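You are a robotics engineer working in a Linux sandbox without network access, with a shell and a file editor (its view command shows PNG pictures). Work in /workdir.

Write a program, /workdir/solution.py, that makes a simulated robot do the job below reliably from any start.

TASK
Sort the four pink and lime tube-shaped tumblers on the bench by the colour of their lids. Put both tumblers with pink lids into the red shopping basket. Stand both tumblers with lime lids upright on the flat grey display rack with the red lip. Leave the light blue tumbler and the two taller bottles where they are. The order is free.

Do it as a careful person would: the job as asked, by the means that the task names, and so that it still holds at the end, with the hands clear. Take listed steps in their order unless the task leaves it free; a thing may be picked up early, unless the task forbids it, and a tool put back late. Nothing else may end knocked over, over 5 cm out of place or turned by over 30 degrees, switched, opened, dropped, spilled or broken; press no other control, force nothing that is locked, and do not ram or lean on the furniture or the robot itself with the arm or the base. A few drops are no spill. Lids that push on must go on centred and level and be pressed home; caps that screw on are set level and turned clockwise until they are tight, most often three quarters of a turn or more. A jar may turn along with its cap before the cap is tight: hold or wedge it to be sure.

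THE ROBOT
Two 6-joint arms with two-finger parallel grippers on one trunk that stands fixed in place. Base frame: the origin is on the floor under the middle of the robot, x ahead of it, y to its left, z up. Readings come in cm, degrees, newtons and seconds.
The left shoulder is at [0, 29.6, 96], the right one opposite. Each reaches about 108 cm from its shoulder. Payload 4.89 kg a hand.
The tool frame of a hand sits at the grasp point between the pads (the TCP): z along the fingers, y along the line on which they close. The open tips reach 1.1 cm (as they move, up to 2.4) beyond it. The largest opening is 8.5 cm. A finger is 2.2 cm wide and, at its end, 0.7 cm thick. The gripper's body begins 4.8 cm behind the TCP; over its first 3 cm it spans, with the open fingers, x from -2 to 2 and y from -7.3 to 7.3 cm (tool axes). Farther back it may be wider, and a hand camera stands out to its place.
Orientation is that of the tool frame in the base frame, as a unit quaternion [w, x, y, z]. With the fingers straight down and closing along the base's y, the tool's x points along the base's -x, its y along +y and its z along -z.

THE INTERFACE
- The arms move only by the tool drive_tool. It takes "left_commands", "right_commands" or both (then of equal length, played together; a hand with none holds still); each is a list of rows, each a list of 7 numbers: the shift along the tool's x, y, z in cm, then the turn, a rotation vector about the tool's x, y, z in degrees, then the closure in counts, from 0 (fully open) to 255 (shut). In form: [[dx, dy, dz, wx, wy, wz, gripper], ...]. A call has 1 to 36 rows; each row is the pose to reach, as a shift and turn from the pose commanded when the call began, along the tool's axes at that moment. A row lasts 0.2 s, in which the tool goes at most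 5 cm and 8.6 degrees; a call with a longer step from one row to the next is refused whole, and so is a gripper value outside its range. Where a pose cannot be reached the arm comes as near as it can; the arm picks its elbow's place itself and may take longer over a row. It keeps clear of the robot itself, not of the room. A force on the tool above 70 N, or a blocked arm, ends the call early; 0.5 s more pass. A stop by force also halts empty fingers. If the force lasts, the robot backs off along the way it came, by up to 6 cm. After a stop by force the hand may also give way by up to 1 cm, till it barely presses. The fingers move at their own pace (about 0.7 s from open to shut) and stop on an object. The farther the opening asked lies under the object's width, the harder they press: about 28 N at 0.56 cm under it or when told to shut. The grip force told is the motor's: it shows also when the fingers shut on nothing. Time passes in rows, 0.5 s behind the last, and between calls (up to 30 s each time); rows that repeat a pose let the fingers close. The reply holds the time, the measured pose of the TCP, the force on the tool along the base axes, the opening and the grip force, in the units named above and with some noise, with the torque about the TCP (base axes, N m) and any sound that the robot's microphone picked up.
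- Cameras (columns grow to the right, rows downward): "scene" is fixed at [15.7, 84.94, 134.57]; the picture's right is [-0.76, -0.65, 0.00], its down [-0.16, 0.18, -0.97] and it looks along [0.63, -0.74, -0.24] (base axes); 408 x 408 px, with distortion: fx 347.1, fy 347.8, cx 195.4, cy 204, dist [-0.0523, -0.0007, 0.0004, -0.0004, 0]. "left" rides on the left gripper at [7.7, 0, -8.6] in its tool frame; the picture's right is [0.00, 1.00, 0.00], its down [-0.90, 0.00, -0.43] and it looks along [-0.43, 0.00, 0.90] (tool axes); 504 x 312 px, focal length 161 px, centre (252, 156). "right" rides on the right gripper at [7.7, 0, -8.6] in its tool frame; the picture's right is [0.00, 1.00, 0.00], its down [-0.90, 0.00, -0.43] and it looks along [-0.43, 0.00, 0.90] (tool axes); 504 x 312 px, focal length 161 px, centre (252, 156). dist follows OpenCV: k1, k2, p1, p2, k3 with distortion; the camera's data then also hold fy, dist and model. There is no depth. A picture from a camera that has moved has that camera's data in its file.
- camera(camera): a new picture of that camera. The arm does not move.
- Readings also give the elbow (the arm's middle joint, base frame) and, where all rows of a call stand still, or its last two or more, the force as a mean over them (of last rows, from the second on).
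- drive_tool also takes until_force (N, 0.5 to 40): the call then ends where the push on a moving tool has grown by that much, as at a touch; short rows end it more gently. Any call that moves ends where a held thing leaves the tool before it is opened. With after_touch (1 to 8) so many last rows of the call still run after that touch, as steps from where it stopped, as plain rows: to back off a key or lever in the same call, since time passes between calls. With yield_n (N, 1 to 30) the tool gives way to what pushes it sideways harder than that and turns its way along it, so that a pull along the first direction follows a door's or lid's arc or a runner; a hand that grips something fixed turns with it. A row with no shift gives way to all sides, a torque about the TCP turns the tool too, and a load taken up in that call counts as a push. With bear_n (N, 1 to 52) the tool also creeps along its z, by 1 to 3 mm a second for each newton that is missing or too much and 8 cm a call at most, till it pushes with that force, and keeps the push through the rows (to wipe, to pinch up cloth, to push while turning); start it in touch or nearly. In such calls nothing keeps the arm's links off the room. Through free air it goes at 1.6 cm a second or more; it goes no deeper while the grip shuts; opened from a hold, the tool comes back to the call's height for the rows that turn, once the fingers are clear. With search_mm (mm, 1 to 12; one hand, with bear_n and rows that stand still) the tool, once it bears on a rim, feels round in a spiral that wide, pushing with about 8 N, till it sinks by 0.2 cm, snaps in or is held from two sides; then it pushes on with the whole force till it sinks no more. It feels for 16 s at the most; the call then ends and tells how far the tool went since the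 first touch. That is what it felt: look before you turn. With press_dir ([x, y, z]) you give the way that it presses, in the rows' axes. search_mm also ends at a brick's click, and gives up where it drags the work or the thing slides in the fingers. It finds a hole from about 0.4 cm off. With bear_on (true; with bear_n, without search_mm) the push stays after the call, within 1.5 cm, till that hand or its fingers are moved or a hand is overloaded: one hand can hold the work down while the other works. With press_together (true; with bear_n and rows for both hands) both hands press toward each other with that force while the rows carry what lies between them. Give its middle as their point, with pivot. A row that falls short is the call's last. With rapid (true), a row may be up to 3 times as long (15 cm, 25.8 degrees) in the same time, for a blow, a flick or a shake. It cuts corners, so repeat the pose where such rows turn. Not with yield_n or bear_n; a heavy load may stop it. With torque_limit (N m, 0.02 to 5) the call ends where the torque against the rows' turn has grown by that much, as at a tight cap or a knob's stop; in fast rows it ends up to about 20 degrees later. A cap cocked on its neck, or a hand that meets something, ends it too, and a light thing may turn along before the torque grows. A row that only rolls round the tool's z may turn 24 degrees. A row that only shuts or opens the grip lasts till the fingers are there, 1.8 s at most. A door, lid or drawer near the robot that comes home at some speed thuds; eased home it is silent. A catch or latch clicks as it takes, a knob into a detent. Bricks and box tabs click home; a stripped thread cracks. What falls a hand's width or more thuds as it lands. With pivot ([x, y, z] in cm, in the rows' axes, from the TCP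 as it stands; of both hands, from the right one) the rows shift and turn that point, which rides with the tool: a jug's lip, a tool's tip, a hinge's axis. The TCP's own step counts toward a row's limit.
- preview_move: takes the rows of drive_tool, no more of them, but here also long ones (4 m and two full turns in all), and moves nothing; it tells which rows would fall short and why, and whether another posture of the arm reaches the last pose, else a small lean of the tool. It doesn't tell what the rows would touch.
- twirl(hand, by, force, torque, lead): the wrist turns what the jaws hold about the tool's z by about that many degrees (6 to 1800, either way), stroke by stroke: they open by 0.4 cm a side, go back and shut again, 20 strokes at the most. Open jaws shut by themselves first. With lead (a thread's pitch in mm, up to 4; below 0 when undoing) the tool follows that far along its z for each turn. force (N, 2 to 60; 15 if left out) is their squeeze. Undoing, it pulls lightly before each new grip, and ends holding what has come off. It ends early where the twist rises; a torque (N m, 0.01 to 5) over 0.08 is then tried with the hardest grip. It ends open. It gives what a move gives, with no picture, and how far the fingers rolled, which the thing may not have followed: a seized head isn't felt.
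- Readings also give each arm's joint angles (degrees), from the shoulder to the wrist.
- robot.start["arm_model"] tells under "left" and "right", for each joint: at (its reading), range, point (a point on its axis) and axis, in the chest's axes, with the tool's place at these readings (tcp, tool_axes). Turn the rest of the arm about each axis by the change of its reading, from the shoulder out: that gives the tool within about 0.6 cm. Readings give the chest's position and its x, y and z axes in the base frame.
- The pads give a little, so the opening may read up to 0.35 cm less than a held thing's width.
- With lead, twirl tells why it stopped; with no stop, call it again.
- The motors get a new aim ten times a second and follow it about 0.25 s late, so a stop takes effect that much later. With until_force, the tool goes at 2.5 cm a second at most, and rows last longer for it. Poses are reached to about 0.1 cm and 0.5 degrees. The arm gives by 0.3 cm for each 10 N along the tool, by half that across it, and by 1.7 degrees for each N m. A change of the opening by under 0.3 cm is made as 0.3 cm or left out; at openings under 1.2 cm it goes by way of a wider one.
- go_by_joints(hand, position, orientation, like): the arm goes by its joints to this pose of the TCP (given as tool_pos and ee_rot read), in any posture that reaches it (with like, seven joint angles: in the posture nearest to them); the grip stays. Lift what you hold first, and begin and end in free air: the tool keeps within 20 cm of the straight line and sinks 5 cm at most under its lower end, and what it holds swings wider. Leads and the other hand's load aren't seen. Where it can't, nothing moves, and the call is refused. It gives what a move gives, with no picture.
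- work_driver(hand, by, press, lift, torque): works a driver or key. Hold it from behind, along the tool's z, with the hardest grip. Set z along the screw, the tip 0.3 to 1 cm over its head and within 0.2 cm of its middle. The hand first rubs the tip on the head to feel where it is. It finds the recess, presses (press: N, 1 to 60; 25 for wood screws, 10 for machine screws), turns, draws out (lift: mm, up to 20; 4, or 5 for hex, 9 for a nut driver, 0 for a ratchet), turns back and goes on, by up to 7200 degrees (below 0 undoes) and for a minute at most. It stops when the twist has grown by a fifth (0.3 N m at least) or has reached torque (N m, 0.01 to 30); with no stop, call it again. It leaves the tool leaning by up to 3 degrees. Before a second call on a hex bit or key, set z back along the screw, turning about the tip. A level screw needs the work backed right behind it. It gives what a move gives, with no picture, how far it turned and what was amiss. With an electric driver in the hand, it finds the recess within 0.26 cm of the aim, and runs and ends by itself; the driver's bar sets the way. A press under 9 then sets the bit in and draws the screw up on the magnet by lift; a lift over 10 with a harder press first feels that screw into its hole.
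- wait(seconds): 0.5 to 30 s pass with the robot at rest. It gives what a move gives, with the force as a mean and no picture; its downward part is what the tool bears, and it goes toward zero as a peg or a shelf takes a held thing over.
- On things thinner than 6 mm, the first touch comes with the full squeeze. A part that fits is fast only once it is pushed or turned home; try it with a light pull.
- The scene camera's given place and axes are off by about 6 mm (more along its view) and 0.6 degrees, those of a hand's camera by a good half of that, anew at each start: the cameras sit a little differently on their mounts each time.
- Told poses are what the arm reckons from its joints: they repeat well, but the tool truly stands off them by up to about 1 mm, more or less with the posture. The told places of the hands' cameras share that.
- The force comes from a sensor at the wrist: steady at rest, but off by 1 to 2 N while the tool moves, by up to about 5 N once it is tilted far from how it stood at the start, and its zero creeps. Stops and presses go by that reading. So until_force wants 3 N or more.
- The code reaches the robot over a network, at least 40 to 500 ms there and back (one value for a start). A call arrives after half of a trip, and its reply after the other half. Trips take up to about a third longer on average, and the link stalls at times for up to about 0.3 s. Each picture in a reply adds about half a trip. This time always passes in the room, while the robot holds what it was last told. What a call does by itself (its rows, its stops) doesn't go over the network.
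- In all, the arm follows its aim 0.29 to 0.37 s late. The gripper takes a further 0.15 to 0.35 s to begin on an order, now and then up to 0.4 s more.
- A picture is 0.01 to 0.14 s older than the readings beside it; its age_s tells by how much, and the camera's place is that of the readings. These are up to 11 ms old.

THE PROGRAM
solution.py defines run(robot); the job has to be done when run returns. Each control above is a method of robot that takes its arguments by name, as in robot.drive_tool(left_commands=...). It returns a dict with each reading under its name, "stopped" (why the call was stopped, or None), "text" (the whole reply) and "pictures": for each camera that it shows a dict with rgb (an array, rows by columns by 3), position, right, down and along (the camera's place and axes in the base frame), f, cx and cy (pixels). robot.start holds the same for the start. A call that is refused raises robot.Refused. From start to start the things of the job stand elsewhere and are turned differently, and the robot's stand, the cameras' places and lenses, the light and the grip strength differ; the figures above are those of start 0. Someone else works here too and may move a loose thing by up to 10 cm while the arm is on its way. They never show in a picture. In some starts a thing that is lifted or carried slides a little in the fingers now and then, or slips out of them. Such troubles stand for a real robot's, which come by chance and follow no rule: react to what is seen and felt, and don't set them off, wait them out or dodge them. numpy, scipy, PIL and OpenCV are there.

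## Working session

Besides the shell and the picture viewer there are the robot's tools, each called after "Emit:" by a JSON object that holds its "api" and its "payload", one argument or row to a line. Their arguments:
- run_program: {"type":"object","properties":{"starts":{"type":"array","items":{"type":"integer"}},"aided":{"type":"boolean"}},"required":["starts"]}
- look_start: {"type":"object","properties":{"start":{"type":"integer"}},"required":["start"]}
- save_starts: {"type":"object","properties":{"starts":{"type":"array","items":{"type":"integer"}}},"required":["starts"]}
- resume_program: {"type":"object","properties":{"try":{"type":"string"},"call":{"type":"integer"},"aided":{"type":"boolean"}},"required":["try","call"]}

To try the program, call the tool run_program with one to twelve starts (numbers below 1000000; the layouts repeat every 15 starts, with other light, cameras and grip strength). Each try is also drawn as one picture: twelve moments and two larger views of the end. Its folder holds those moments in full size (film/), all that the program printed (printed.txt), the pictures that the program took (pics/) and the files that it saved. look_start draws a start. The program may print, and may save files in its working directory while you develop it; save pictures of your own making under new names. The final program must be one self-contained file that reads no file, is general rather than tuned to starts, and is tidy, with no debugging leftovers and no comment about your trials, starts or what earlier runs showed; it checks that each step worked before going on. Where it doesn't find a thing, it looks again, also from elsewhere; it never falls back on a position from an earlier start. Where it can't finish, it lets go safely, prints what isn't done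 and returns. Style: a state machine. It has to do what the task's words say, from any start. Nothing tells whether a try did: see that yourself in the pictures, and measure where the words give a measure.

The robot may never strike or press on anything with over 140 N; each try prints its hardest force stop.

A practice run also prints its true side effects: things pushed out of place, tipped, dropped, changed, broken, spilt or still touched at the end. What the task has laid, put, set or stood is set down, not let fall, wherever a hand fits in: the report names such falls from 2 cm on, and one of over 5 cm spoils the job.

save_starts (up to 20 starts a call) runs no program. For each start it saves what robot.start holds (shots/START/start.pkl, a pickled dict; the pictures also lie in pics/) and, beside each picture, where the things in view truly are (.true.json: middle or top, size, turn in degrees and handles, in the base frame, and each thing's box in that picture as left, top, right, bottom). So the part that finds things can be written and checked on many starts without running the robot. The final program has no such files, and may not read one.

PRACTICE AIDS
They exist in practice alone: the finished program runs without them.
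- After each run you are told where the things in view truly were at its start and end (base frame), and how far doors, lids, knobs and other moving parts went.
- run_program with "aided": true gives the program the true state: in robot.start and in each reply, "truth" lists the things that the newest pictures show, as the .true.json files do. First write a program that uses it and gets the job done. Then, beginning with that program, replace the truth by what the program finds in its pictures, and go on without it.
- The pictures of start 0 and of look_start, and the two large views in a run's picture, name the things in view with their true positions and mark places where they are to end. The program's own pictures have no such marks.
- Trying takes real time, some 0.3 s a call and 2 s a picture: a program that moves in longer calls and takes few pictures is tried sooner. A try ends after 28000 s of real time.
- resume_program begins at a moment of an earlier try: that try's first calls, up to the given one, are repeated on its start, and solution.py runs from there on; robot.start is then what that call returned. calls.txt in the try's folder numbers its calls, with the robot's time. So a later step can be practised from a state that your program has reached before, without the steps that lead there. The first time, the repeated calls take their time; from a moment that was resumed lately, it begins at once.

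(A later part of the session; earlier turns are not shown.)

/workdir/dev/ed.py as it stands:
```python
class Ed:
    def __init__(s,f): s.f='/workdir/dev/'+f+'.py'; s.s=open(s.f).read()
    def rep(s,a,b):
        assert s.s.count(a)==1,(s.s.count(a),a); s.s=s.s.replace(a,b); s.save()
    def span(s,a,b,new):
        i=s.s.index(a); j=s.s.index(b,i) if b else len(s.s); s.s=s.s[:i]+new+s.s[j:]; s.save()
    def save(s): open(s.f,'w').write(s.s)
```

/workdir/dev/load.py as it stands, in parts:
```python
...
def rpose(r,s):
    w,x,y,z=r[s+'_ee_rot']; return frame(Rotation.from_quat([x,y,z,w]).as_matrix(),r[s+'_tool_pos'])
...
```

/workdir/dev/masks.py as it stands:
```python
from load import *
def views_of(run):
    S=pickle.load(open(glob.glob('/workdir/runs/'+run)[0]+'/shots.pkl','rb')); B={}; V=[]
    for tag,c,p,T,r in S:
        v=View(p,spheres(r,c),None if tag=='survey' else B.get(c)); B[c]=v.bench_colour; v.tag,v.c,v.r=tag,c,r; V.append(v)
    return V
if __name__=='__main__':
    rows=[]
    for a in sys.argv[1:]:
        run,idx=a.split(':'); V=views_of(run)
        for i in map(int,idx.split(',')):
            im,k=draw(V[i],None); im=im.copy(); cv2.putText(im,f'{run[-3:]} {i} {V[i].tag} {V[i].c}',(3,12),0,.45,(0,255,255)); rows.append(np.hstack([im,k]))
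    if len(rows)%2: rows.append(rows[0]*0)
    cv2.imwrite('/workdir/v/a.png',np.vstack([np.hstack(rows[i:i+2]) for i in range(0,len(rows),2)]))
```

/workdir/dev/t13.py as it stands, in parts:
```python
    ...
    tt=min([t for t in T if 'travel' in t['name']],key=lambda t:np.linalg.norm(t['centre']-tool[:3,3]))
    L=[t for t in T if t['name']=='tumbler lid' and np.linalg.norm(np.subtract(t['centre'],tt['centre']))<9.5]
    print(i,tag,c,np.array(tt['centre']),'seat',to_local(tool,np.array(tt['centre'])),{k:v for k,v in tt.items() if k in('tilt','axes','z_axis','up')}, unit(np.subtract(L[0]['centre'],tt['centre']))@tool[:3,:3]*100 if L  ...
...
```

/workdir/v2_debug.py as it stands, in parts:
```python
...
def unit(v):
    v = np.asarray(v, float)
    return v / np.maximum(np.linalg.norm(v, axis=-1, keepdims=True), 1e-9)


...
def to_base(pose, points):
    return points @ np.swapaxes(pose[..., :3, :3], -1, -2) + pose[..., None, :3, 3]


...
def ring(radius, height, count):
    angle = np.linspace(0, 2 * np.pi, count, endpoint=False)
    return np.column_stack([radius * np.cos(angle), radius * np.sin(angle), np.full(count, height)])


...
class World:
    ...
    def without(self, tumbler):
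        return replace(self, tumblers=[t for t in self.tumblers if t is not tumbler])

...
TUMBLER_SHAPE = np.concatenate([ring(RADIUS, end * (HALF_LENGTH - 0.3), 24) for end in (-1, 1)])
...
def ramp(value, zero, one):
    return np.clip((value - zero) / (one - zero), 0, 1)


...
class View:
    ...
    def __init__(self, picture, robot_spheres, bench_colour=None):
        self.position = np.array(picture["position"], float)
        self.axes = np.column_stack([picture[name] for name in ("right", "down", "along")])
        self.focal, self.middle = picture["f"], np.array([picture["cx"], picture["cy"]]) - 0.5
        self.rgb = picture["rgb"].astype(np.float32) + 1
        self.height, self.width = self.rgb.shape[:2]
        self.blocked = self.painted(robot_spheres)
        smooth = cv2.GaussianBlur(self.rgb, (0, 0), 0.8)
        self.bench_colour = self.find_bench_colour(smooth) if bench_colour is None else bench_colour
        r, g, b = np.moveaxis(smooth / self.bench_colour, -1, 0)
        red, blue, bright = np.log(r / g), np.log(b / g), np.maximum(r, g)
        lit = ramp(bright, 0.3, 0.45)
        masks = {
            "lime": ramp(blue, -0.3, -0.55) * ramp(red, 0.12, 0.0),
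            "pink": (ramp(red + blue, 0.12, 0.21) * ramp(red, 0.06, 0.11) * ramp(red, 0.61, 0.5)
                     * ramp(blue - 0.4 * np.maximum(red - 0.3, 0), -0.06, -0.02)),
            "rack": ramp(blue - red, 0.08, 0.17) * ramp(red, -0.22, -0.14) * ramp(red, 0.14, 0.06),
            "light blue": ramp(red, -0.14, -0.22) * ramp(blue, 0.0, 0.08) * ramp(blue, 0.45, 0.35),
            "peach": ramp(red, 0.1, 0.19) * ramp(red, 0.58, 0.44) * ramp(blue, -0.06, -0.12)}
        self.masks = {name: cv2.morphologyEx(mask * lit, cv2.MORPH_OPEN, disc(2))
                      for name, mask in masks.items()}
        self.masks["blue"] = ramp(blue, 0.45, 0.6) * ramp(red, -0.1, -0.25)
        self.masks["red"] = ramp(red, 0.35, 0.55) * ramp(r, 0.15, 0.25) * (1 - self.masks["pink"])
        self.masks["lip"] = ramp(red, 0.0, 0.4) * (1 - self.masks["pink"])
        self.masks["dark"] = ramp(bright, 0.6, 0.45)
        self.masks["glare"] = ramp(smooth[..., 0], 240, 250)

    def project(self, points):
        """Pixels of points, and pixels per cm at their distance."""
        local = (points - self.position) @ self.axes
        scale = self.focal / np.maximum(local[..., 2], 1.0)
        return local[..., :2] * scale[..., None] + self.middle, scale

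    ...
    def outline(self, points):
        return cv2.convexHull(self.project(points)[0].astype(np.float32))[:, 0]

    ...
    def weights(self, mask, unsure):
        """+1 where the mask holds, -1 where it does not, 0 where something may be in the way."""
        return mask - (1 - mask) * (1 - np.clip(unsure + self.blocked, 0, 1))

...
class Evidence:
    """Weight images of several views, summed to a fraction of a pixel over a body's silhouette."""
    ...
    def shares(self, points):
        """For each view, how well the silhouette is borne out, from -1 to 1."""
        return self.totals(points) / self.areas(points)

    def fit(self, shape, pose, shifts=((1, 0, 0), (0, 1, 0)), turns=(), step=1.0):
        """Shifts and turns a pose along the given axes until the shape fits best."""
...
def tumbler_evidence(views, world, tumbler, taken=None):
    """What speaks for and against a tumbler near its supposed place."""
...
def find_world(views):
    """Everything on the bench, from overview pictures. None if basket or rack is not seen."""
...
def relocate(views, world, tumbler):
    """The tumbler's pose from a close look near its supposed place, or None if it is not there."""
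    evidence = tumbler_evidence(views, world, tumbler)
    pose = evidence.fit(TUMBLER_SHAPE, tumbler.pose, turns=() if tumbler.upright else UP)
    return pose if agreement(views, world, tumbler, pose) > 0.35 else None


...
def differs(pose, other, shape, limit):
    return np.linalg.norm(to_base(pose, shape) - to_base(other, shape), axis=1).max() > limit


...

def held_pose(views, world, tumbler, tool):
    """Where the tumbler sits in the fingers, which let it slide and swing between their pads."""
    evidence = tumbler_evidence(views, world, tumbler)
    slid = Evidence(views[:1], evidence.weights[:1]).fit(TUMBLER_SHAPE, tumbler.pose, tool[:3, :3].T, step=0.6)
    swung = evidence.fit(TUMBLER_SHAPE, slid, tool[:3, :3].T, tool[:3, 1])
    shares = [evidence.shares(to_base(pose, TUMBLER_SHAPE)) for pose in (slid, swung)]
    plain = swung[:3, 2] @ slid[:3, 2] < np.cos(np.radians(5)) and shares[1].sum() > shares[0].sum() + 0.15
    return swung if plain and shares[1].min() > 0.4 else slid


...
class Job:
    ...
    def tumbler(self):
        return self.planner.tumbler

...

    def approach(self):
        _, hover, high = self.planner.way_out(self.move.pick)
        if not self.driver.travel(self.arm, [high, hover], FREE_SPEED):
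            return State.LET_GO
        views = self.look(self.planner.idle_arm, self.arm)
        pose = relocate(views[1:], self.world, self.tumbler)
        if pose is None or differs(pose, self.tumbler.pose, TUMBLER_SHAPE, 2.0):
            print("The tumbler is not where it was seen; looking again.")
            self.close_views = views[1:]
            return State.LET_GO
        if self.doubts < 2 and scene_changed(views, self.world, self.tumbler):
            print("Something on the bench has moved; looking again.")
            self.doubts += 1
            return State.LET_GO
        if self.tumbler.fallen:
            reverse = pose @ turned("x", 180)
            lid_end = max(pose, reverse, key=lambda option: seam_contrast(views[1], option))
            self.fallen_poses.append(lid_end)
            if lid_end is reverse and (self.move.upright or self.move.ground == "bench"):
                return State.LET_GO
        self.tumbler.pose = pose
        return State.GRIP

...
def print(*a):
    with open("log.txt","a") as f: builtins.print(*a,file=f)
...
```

View /workdir/v/a.png

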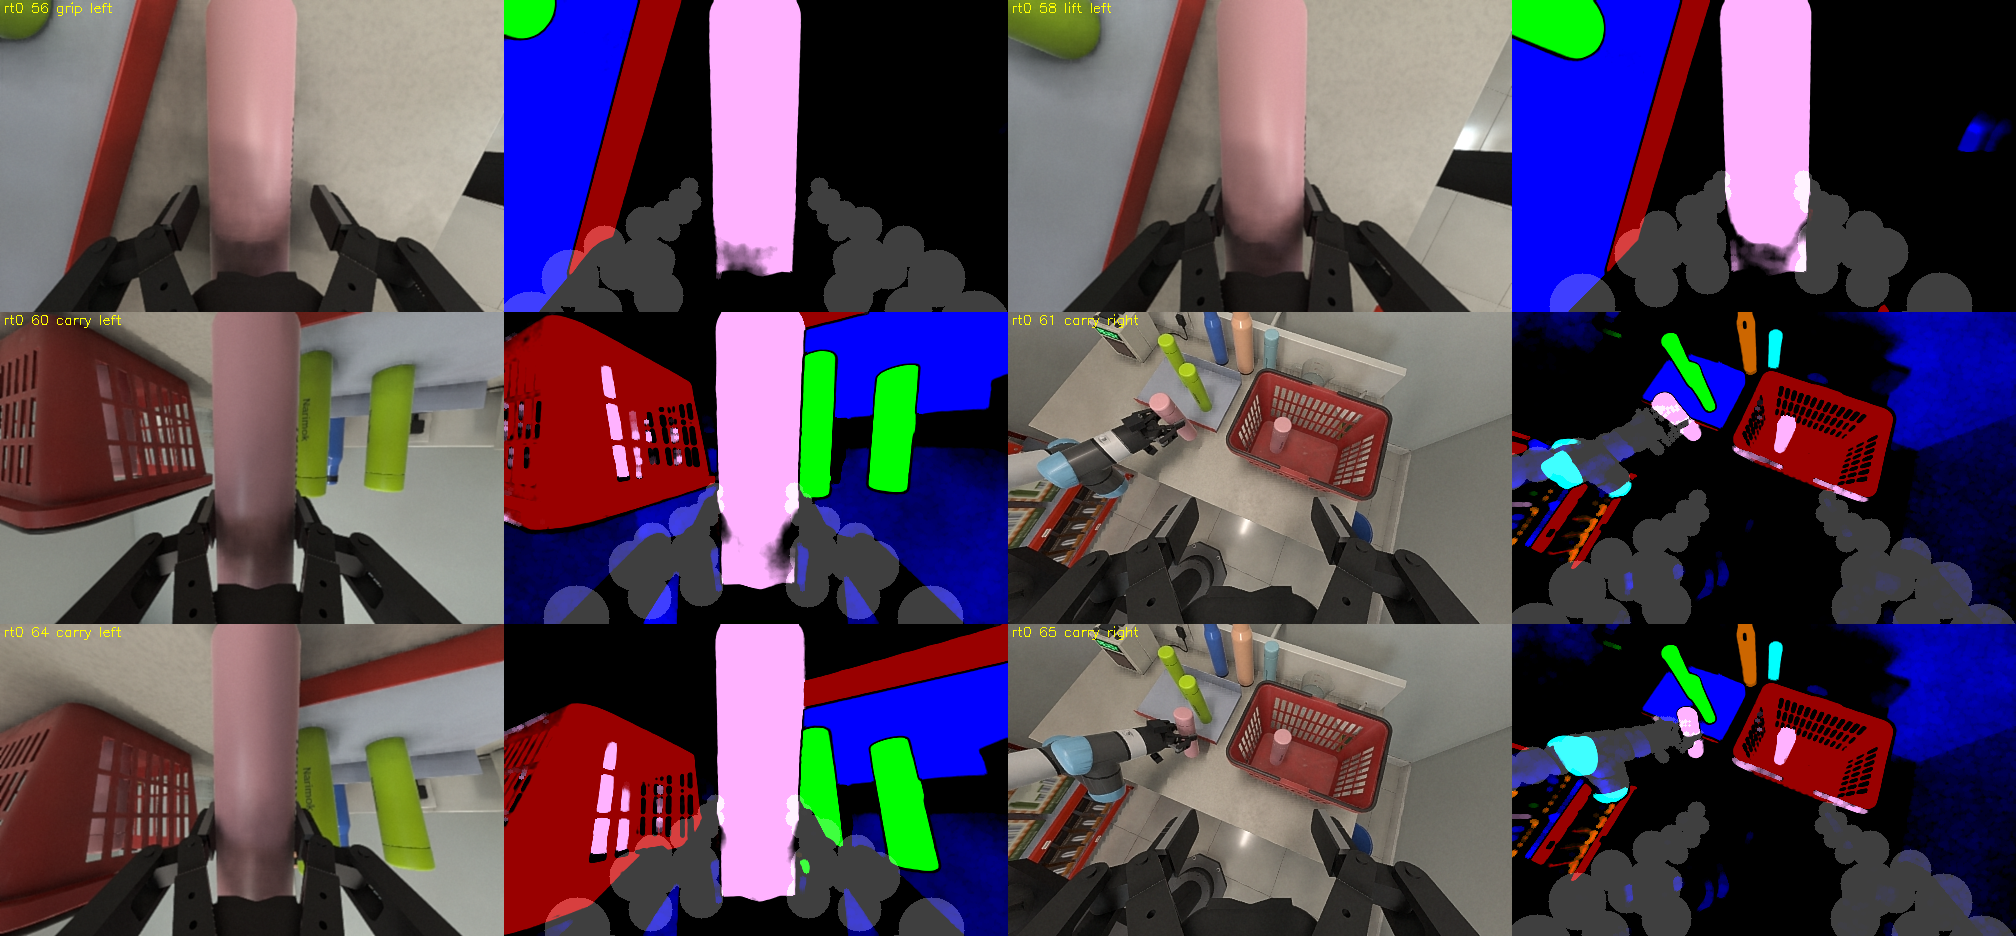

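```bash
cd /workdir/dev; python3 - <<'E'
from ed import Ed
e=Ed('p2_see')
e.rep('''        self.masks["glare"] = ramp(smooth[..., 0], 240, 250)
''','''        self.masks["glare"] = ramp(smooth[..., 0], 240, 250)
        near_robot = cv2.distanceTransform((self.blocked == 0).astype(np.uint8), cv2.DIST_L2, 3) < 45
        self.blocked = np.maximum(self.blocked, near_robot * self.masks["dark"] * (1 - self.masks["red"]))
''')
e.span('def held_pose(','','''def held_pose(views, world, tumbler, tool, least_gain):
    """Where the tumbler sits in the fingers, which let it slide and swing between their pads.

    The first view is that of the holding hand. The tumbler's pose stays unless another fits better by the gain.
    """
    evidence = tumbler_evidence(views, world, tumbler)
    slid = Evidence(views[:1], evidence.weights[:1]).fit(TUMBLER_SHAPE, tumbler.pose, tool[:3, :3].T, step=0.6)
    swung = evidence.fit(TUMBLER_SHAPE, slid, tool[:3, :3].T, tool[:3, 1])
    before, after_slide, after_swing = (evidence.shares(to_base(pose, TUMBLER_SHAPE))
                                        for pose in (tumbler.pose, slid, swung))
    if (swung[:3, 2] @ slid[:3, 2] < np.cos(np.radians(4)) and after_swing.min() > 0.4
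            and after_swing[-1] > max(before[-1], after_slide[-1]) + 0.1):
        return swung
    return slid if after_slide[0] > before[0] + least_gain else tumbler.pose
''')
E
cat > t12.py <<'E'
from masks import *
np.set_printoptions(precision=1)
def tpose(T,tool):
    tt=min([t for t in T if 'travel' in t['name']],key=lambda t:np.linalg.norm(t['centre']-tool[:3,3]))
    L=[t for t in T if t['name']=='tumbler lid' and 8.5<np.linalg.norm(np.subtract(t['centre'],tt['centre']))<9.1]
    return np.array(tt['centre']),(unit(np.subtract(L[0]['centre'],tt['centre'])) if L else None)
def one(f):
    run=f.split('/')[-1]; V=views_of(run); out=[]; S=pickle.load(open(f+'/shots.pkl','rb')); lines=[]
    for i,v in enumerate(V):
        pair=i and V[i-1].c!=v.c and V[i-1].tag==v.tag and V[i-1].r['clock']==v.r['clock']
        if v.tag=='survey' and pair: last=V[i-1:i+1]
        if v.tag=='approach' and pair:
            w=find_world(last); tool=rpose(v.r,v.c); tg=min(w.tumblers,key=lambda t:np.linalg.norm((t.centre-tool[:3,3])[:2])); P=relocate([v],w,tg)
            if P is not None: tg.pose=P
        if v.tag=='grip' and not tg.upright:
            P=relocate([v],w,tg); c=tpose(S[i][3],rpose(v.r,v.c))[0]; lines.append([f'   {i} hover err {tg.centre-c} grip err {None if P is None else P[:3,3]-c}'])
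        if v.tag=='lift' and V[i-1].tag=='grip':
            tool=rpose(v.r,v.c); w2=w.without(tg)
            P=held_pose([v],w2,tg,tool,0); seat0=np.linalg.inv(tool)@P; out=[f'{run[-3:]} {i} {tg.colour} {tg.upright} d0 {P[:3,3]-tg.centre}']; lines.append(out)
        elif pair and v.tag in('lift','carry'):
            a=V[i-1]; tool=rpose(a.r,a.c); E=tool@seat0; P=held_pose([a,v],w2,replace(tg,pose=E),tool,.06)
            if differs(P,E,TUMBLER_SHAPE,.7):
                out.append(f' {P[:3,3]-E[:3,3]}/{np.degrees(np.arccos(min(1,P[:3,2]@E[:3,2]))):.0f}'); seat0=np.linalg.inv(tool)@P
                if S[i][3]: c,ax=tpose(S[i][3]+S[i-1][3],tool); out.append(f'(err {P[:3,3]-c} {0 if ax is None else np.degrees(np.arccos(min(1,abs(ax@P[:3,2])))):.0f})')
            else: out.append(' .')
    return ''.join(''.join(l)+'\n' for l in lines if 'True' not in l[0] or '/' in ''.join(l))
if __name__=='__main__':
    from multiprocessing import Pool
    for o in Pool(2).map(one,sorted(sum([glob.glob('/workdir/runs/'+a) for a in sys.argv[1:]],[]))): print(o,end='')
E
cd /workdir; time OMP_NUM_THREADS=1 python3 dev/t12.py '00[79]*' '01[01]*'
```

```text
103 25 pink True d0 [ 0.  -0.4 -0.1] . [-0.6 -0.4 -0. ]/5
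108 5 lime True d0 [-0.  -0.1 -0.1] [-0.  -0.  -1.8]/0 .
108 15 lime True d0 [-0.  -0.1 -0.1] . [-5.2  0.9 -4.1]/31 . .
120 15 lime True d0 [0.3 0.4 0.7] [ 0.3 -0.3 -2.1]/0 .
120 47 pink True d0 [ 0.4 -0.2 -0. ] . [-0.2 -0.1 -2. ]/6 .
122 15 lime True d0 [ 0.  0. -0.] . [-0.1  0.  -0.9]/0 .
122 27 pink True d0 [0. 0. 0.] [ 0.   0.2 -1. ]/0 . .
132 25 pink True d0 [-0.1 -0.6 -0.1] . . [ 0.4  0.6 -0.1]/9 .
132 39 pink True d0 [-0.  -0.2  0.3] [ 0.   0.  -2.8]/0
138 25 pink True d0 [ 0.6 -0.5 -0.2] . . [ 0.2  0.3 -0.8]/0 .
138 49 pink True d0 [ 0.6 -0.2 -0.2] . [ 0.3  0.2 -0.7]/0 .
140 15 lime True d0 [0. 0. 0.] [-0.  -0.  -1.4]/0 .
140 25 pink True d0 [ 0.5 -0.1 -0.1] [-0.   0.2 -0.9]/0
rt0 5 lime True d0 [-0.2 -0.2 -0.1] [-0.5  0.4 -1.9]/5(err [-0.8  0.3  0.2] 4) .
   56 hover err [-0.4  0.1  0. ] grip err [-0.4  0.1  0. ]
rt0 57 pink False d0 [0. 0. 0.] . . . .
   74 hover err [-0.7  0.1  0.4] grip err [-1.4  0.9  0.4]
rt0 75 pink False d0 [ 0.1  0.3 -0.9] . [-1.5 -0.1  0.6]/16(err [-0.7  0.3  0.3] 4)
   84 hover err [-0.1 -0.4 -1.6] grip err [ 3.5 -4.  -1.6]
   93 hover err [-0.  -0.5 -1.6] grip err [ 0.1 -0.4 -1.6]
   110 hover err [-0.1 -0.4 -1.6] grip err [ 0.6  0.1 -1.6]
   115 hover err [ 0.1 -0.   0.6] grip err [ 0.3 -0.1  0.6]
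rt0 116 pink False d0 [ 0.5  0.1 -0.5] .
   123 hover err [0.1 0.  0.5] grip err [ 0.5 -0.   0.5]
rt0 124 pink False d0 [ 0.4  0.2 -0.2] .
   131 hover err [ 0.4 -0.1 -1.4] grip err [ 1.1 -0.1 -1.4]
rt0 132 pink False d0 [0.1 0.3 1.2] .
   139 hover err [ 0.3  0.  -1.3] grip err [ 1.1  0.  -1.3]
rt0 140 pink False d0 [0.2 0.2 1.4] .
   147 hover err [ 0.4  0.  -1.3] grip err [ 1.1  0.1 -1.3]
rt0 148 pink False d0 [0.  0.2 1.2] .
   155 hover err [ 0.6  0.1 -1.2] grip err [ 1.6  1.4 -1.2]
rt0 156 pink False d0 [-0.   0.2  1.1] .
   163 hover err [-0.  -0.4  0. ] grip err [ 0.  -0.4  0. ]
rt0 164 pink False d0 [-0.4 -0.1  0.2] . .
   173 hover err [-0.3 -0.4  0. ] grip err [ 0.  -0.3  0. ]
rt0 174 pink False d0 [ 0.1 -0.3  0.2] . . .
rt3 13 lime True d0 [ 0.1  0.1 -0. ] [-0.1 -0.1 -2.8]/0(err [-0.1  0.2  0.2] 1)
rt3 31 pink True d0 [ 0.   0.1 -0.3] . [ 0.1 -0.1 -5.4]/0(err [0.3 0.3 0.2] 2) .
   64 hover err [-0.6 -0.5 -1.1] grip err [ 1.8  1.1 -1.1]
   69 hover err [ 0.2 -0.  -0.9] grip err [-0.1 -0.3 -0.9]
   74 hover err [-1.1 -0.6 -0.9] grip err [-0.   0.2 -0.9]
rt3 75 lime False d0 [0. 0. 0.] [0.9 0.9 1.4]/7(err [0.1 0.3 0.4] 2) .
   44 hover err [0.1 0.1 0. ] grip err [ 0.4 -0.6  0. ]
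   49 hover err [-0.5  0.5  0. ] grip err [-0.3  0.5  0. ]
rt7 50 pink False d0 [-0.1  0.   1. ] . .
rt9 5 lime True d0 [-0.  -0.2 -0.3] . [-0.7  0.2  0.1]/5(err [-0.7  0.1  0.1] 4)
rt9 15 lime True d0 [ 0.  -0.1 -0.3] [-0.7  0.2  0.1]/4(err [-0.7  0.   0.1] 4) .
real	1m18.082s
user	2m27.483s
sys	0m4.616s
```

```bash
cd /workdir/dev; python3 - <<'E'
from ed import Ed
e=Ed('p2_see')
e.span('''    before, after_slide, after_swing''','','''    before, after_swing = (evidence.shares(to_base(pose, TUMBLER_SHAPE)) for pose in (tumbler.pose, swung))
    camera_errors = np.concatenate([ring(reach, 0, count) for reach, count in ((0, 1), (0.6, 6), (1.2, 12))])
    after_slide = np.max([evidence.shares(to_base(slid, TUMBLER_SHAPE) + error) for error in camera_errors], axis=0)
    if (swung[:3, 2] @ slid[:3, 2] < np.cos(np.radians(5)) and after_swing.min() > 0.4
            and after_swing[-1] > max(before[-1], after_slide[-1]) + 0.05):
        return swung
    return slid if after_slide[0] > before[0] + least_gain else tumbler.pose
''')
E
cd /workdir; time OMP_NUM_THREADS=1 python3 dev/t12.py '00[79]*' '01[01]*' | grep -v hover;  python3 dev/masks.py '011*start0:81,82,83,84' '011*start3:63,64'
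```

```text
108 5 lime True d0 [-0.  -0.1 -0.1] [-0.  -0.  -1.8]/0 .
108 15 lime True d0 [-0.  -0.1 -0.1] . [-5.2  0.9 -4.1]/31 . .
120 15 lime True d0 [0.3 0.4 0.7] [ 0.3 -0.3 -2.1]/0 .
120 47 pink True d0 [ 0.4 -0.2 -0. ] . [-0.2 -0.1 -2. ]/6 .
122 15 lime True d0 [ 0.  0. -0.] . [-0.1  0.  -0.9]/0 .
122 27 pink True d0 [0. 0. 0.] [ 0.   0.2 -1. ]/0 . .
132 25 pink True d0 [-0.1 -0.6 -0.1] . . [ 0.4  0.6 -0.1]/9 .
132 39 pink True d0 [-0.  -0.2  0.3] [ 0.   0.  -2.8]/0
138 25 pink True d0 [ 0.6 -0.5 -0.2] . . [ 0.2  0.3 -0.8]/0 .
138 49 pink True d0 [ 0.6 -0.2 -0.2] . [ 0.3  0.2 -0.7]/0 .
140 15 lime True d0 [0. 0. 0.] [-0.  -0.  -1.4]/0 .
140 25 pink True d0 [ 0.5 -0.1 -0.1] [-0.   0.2 -0.9]/0
rt0 5 lime True d0 [-0.2 -0.2 -0.1] [ 0.1 -0.1 -2.1]/0(err [-0.2 -0.2  0.1] 1) .
rt0 57 pink False d0 [0. 0. 0.] . . . .
rt0 75 pink False d0 [ 0.1  0.3 -0.9] . .
rt0 116 pink False d0 [ 0.5  0.1 -0.5] .
rt0 124 pink False d0 [ 0.4  0.2 -0.2] .
rt0 132 pink False d0 [0.1 0.3 1.2] .
rt0 140 pink False d0 [0.2 0.2 1.4] .
rt0 148 pink False d0 [0.  0.2 1.2] .
rt0 156 pink False d0 [-0.   0.2  1.1] .
rt0 164 pink False d0 [-0.4 -0.1  0.2] . .
rt0 174 pink False d0 [ 0.1 -0.3  0.2] . . .
rt3 13 lime True d0 [ 0.1  0.1 -0. ] [-0.1 -0.1 -2.8]/0(err [-0.1  0.2  0.2] 1)
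rt3 31 pink True d0 [ 0.   0.1 -0.3] . [ 0.1 -0.1 -5.4]/0(err [0.3 0.3 0.2] 2) .
rt3 75 lime False d0 [0. 0. 0.] . .
rt7 50 pink False d0 [-0.1  0.   1. ] . .
real	1m21.367s
user	2m34.707s
sys	0m4.112s
```

View /workdir/v/a.png

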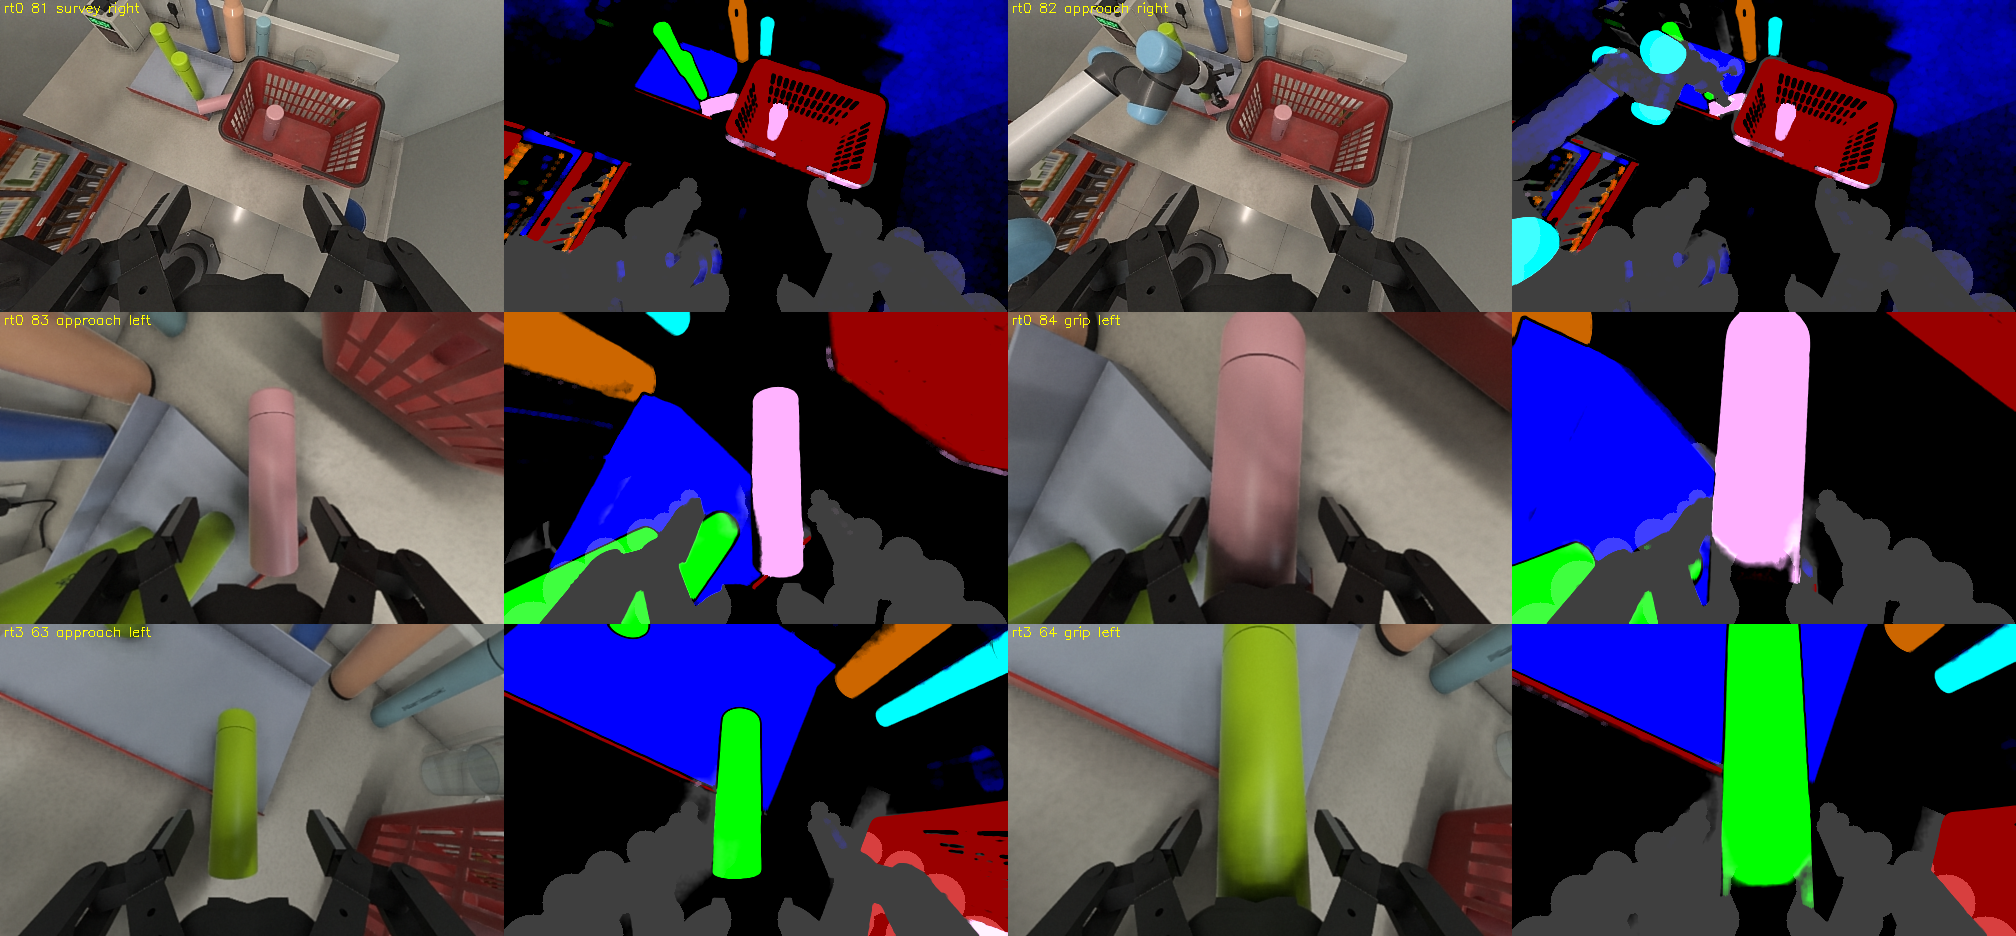

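```bash
cd /workdir; grep -E "#(11[3-9]|12[0-9]|13[0-5]) " -A1 runs/011_start0/log.txt | grep -v let_go | cut -c1-150 | sed 's/ B\[.*//' | head -30; cat > dev/t14.py <<'E'
from masks import *
np.set_printoptions(precision=2)
R=[]
for run,i0,i in (('009*120',47,51),('010*132',25,31)):
    V=views_of(run); j=max(k for k in range(i0) if V[k].tag=='survey'); w=find_world(V[j-1:j+1]); v=V[i0]; tool=rpose(v.r,v.c)
    tg=min(w.tumblers,key=lambda t:np.linalg.norm(t.centre-tool[:3,3])); w2=w.without(tg); seat=np.linalg.inv(tool)@held_pose([v],w2,tg,tool,0)
    a,v=V[i-1:i+1]; tool=rpose(a.r,a.c); t=replace(tg,pose=tool@seat); S=held_pose([a],w2,t,tool,0); P=held_pose([a,v],w2,t,tool,.06)
    ev=tumbler_evidence([a,v],w2,t); print([ev.shares(to_base(p,TUMBLER_SHAPE)) for p in (S,P)])
    ims=[np.clip(v.rgb,0,255).astype(np.uint8)[:,:,::-1].copy(),np.dstack([(ev.weights[1]*127+128).astype(np.uint8)]*3)]
    c=v.project(S[:3,3])[0].astype(int); x0=max(min(c[0]-70,364),0)
    for im in ims:
        im=cv2.resize(im,None,fx=3,fy=3)
        for p,col in ((S,(0,255,0)),(P,(255,0,0))): cv2.polylines(im,[np.rint(v.outline(to_base(p,TUMBLER_SHAPE))*3+1).astype(np.int32)],True,col)
        R.append(im[:400,x0*3:x0*3+420])
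cv2.imwrite('v/a.png',np.hstack(R))
E
python3 dev/t14.py
```

```text
500.2 #113 plan>APPROACH (1.2s) pink left [95.6  0.4 85. ] z[ 0.6  0.1 -0.8] -> bench False [77.   6.  83.1] z[-0.3  0.  -0.9] c23.9
510.5 #113 approach>GRIP (0.1s) [94.1  1.9 95.2] w8.48 F[-0.7, -0.8, 0.6] at[96.6  0.4 85. ]
519.3 #115 grip>LIFT (0.0s) [95.1  1.6 85.3] w5.35 F[-0.4, -0.9, -0.1]
The tumbler slid in the fingers.
522.1 #116 lift>PUT_BACK (0.3s) [95.1  1.7 88.1] w5.35 F[-0.6, -0.1, -2.1] seat[-2.1  0.3  0.1]
   STOP stopped in row 4 (left hand): the force on the tool changed by as much as was asked; the commanded pose now li
--
528.0 #119 put_back>LET_GO (0.1s) [95.7  2.  85.6] w5.31 F[0.4, -0.5, 0.3]
540.5 #119 survey>PLAN (0.6s) l[104.7  24.6  92.2] p[ 91.4 -23.3  90.4] l[96.5 12.1 92.2] p[96.1  1.5 85. ]ax[ 0.8 -0.7 -0. ]
540.5 #121 plan>APPROACH (0.9s) pink left [96.1  1.5 85. ] z[ 0.6  0.1 -0.8] -> bench False [77.   6.  83.1] z[-0.3  0.  -0.9] c23.5
550.3 #121 approach>GRIP (0.1s) [94.4  2.8 95.2] w8.48 F[-0.7, -0.7, 0.1] at[97.4  1.3 85. ]
559.2 #123 grip>LIFT (0.0s) [95.8  2.5 85.3] w5.31 F[-0.4, -0.4, 0.1]
The tumbler slid in the fingers.
562.8 #124 lift>PUT_BACK (0.3s) [95.8  0.5 88.1] w5.31 F[-0.9, -0.5, -2.4] seat[-2.2  0.3 -0.1]
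   STOP stopped in row 17 (left hand): the force on the tool changed by as much as was asked; the commanded pose now l
568.0 #127 put_back>LET_GO (0.1s) [95.9  0.6 85. ] w5.31 F[-0.3, -0.6, -2.1]
580.6 #127 survey>PLAN (0.7s) l[104.7  24.6  92.2] p[ 91.3 -23.3  90.4] l[96.6 12.1 92.2] p[97.8 -1.  82.8]ax[ 0.8 -0.6 -0. ]
580.6 #129 plan>APPROACH (1.0s) pink left [97.8 -1.  82.8] z[ 0.4 -0.  -0.9] -> bench False [77.   6.  83.1] z[-0.3  0.  -0.9] c29.0
590.6 #129 approach>GRIP (0.1s) [95.6  0.5 93. ] w8.48 F[-0.9, -0.3, -0.2] at[97.9 -0.5 82.8]
599.4 #131 grip>LIFT (0.0s) [96.4  0.9 83.5] w5.51 F[0.1, 2.6, 6.4]
The tumbler slid in the fingers.
602.1 #132 lift>PUT_BACK (0.3s) [96.3  0.8 85.9] w5.51 F[-0.6, 0.2, -2.7] seat[-2.4  0.3 -1.3]
   STOP stopped in row 14 (left hand): the force on the tool changed by as much as was asked; the commanded pose now l
--
608.3 #135 put_back>LET_GO (0.1s) [96.3  0.8 83.6] w5.51 F[0.0, -0.3, 1.2]
620.8 #135 survey>PLAN (0.7s) l[104.8  24.7  92.2] p[ 91.2 -23.3  90.4] l[96.6 12.2 92.2] p[98.  -1.3 82.8]ax[ 0.8 -0.6 -0. ]
620.8 #137 plan>APPROACH (1.0s) pink left [98.  -1.3 82.8] z[ 0.4 -0.  -0.9] -> bench False [77.   6.  83.1] z[-0.3  0.  -0.9] c29.3
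[array([0.94, 0.72]), array([0.93, 0.86])]
[array([0.98, 0.2 ]), array([0.99, 0.47])]
```

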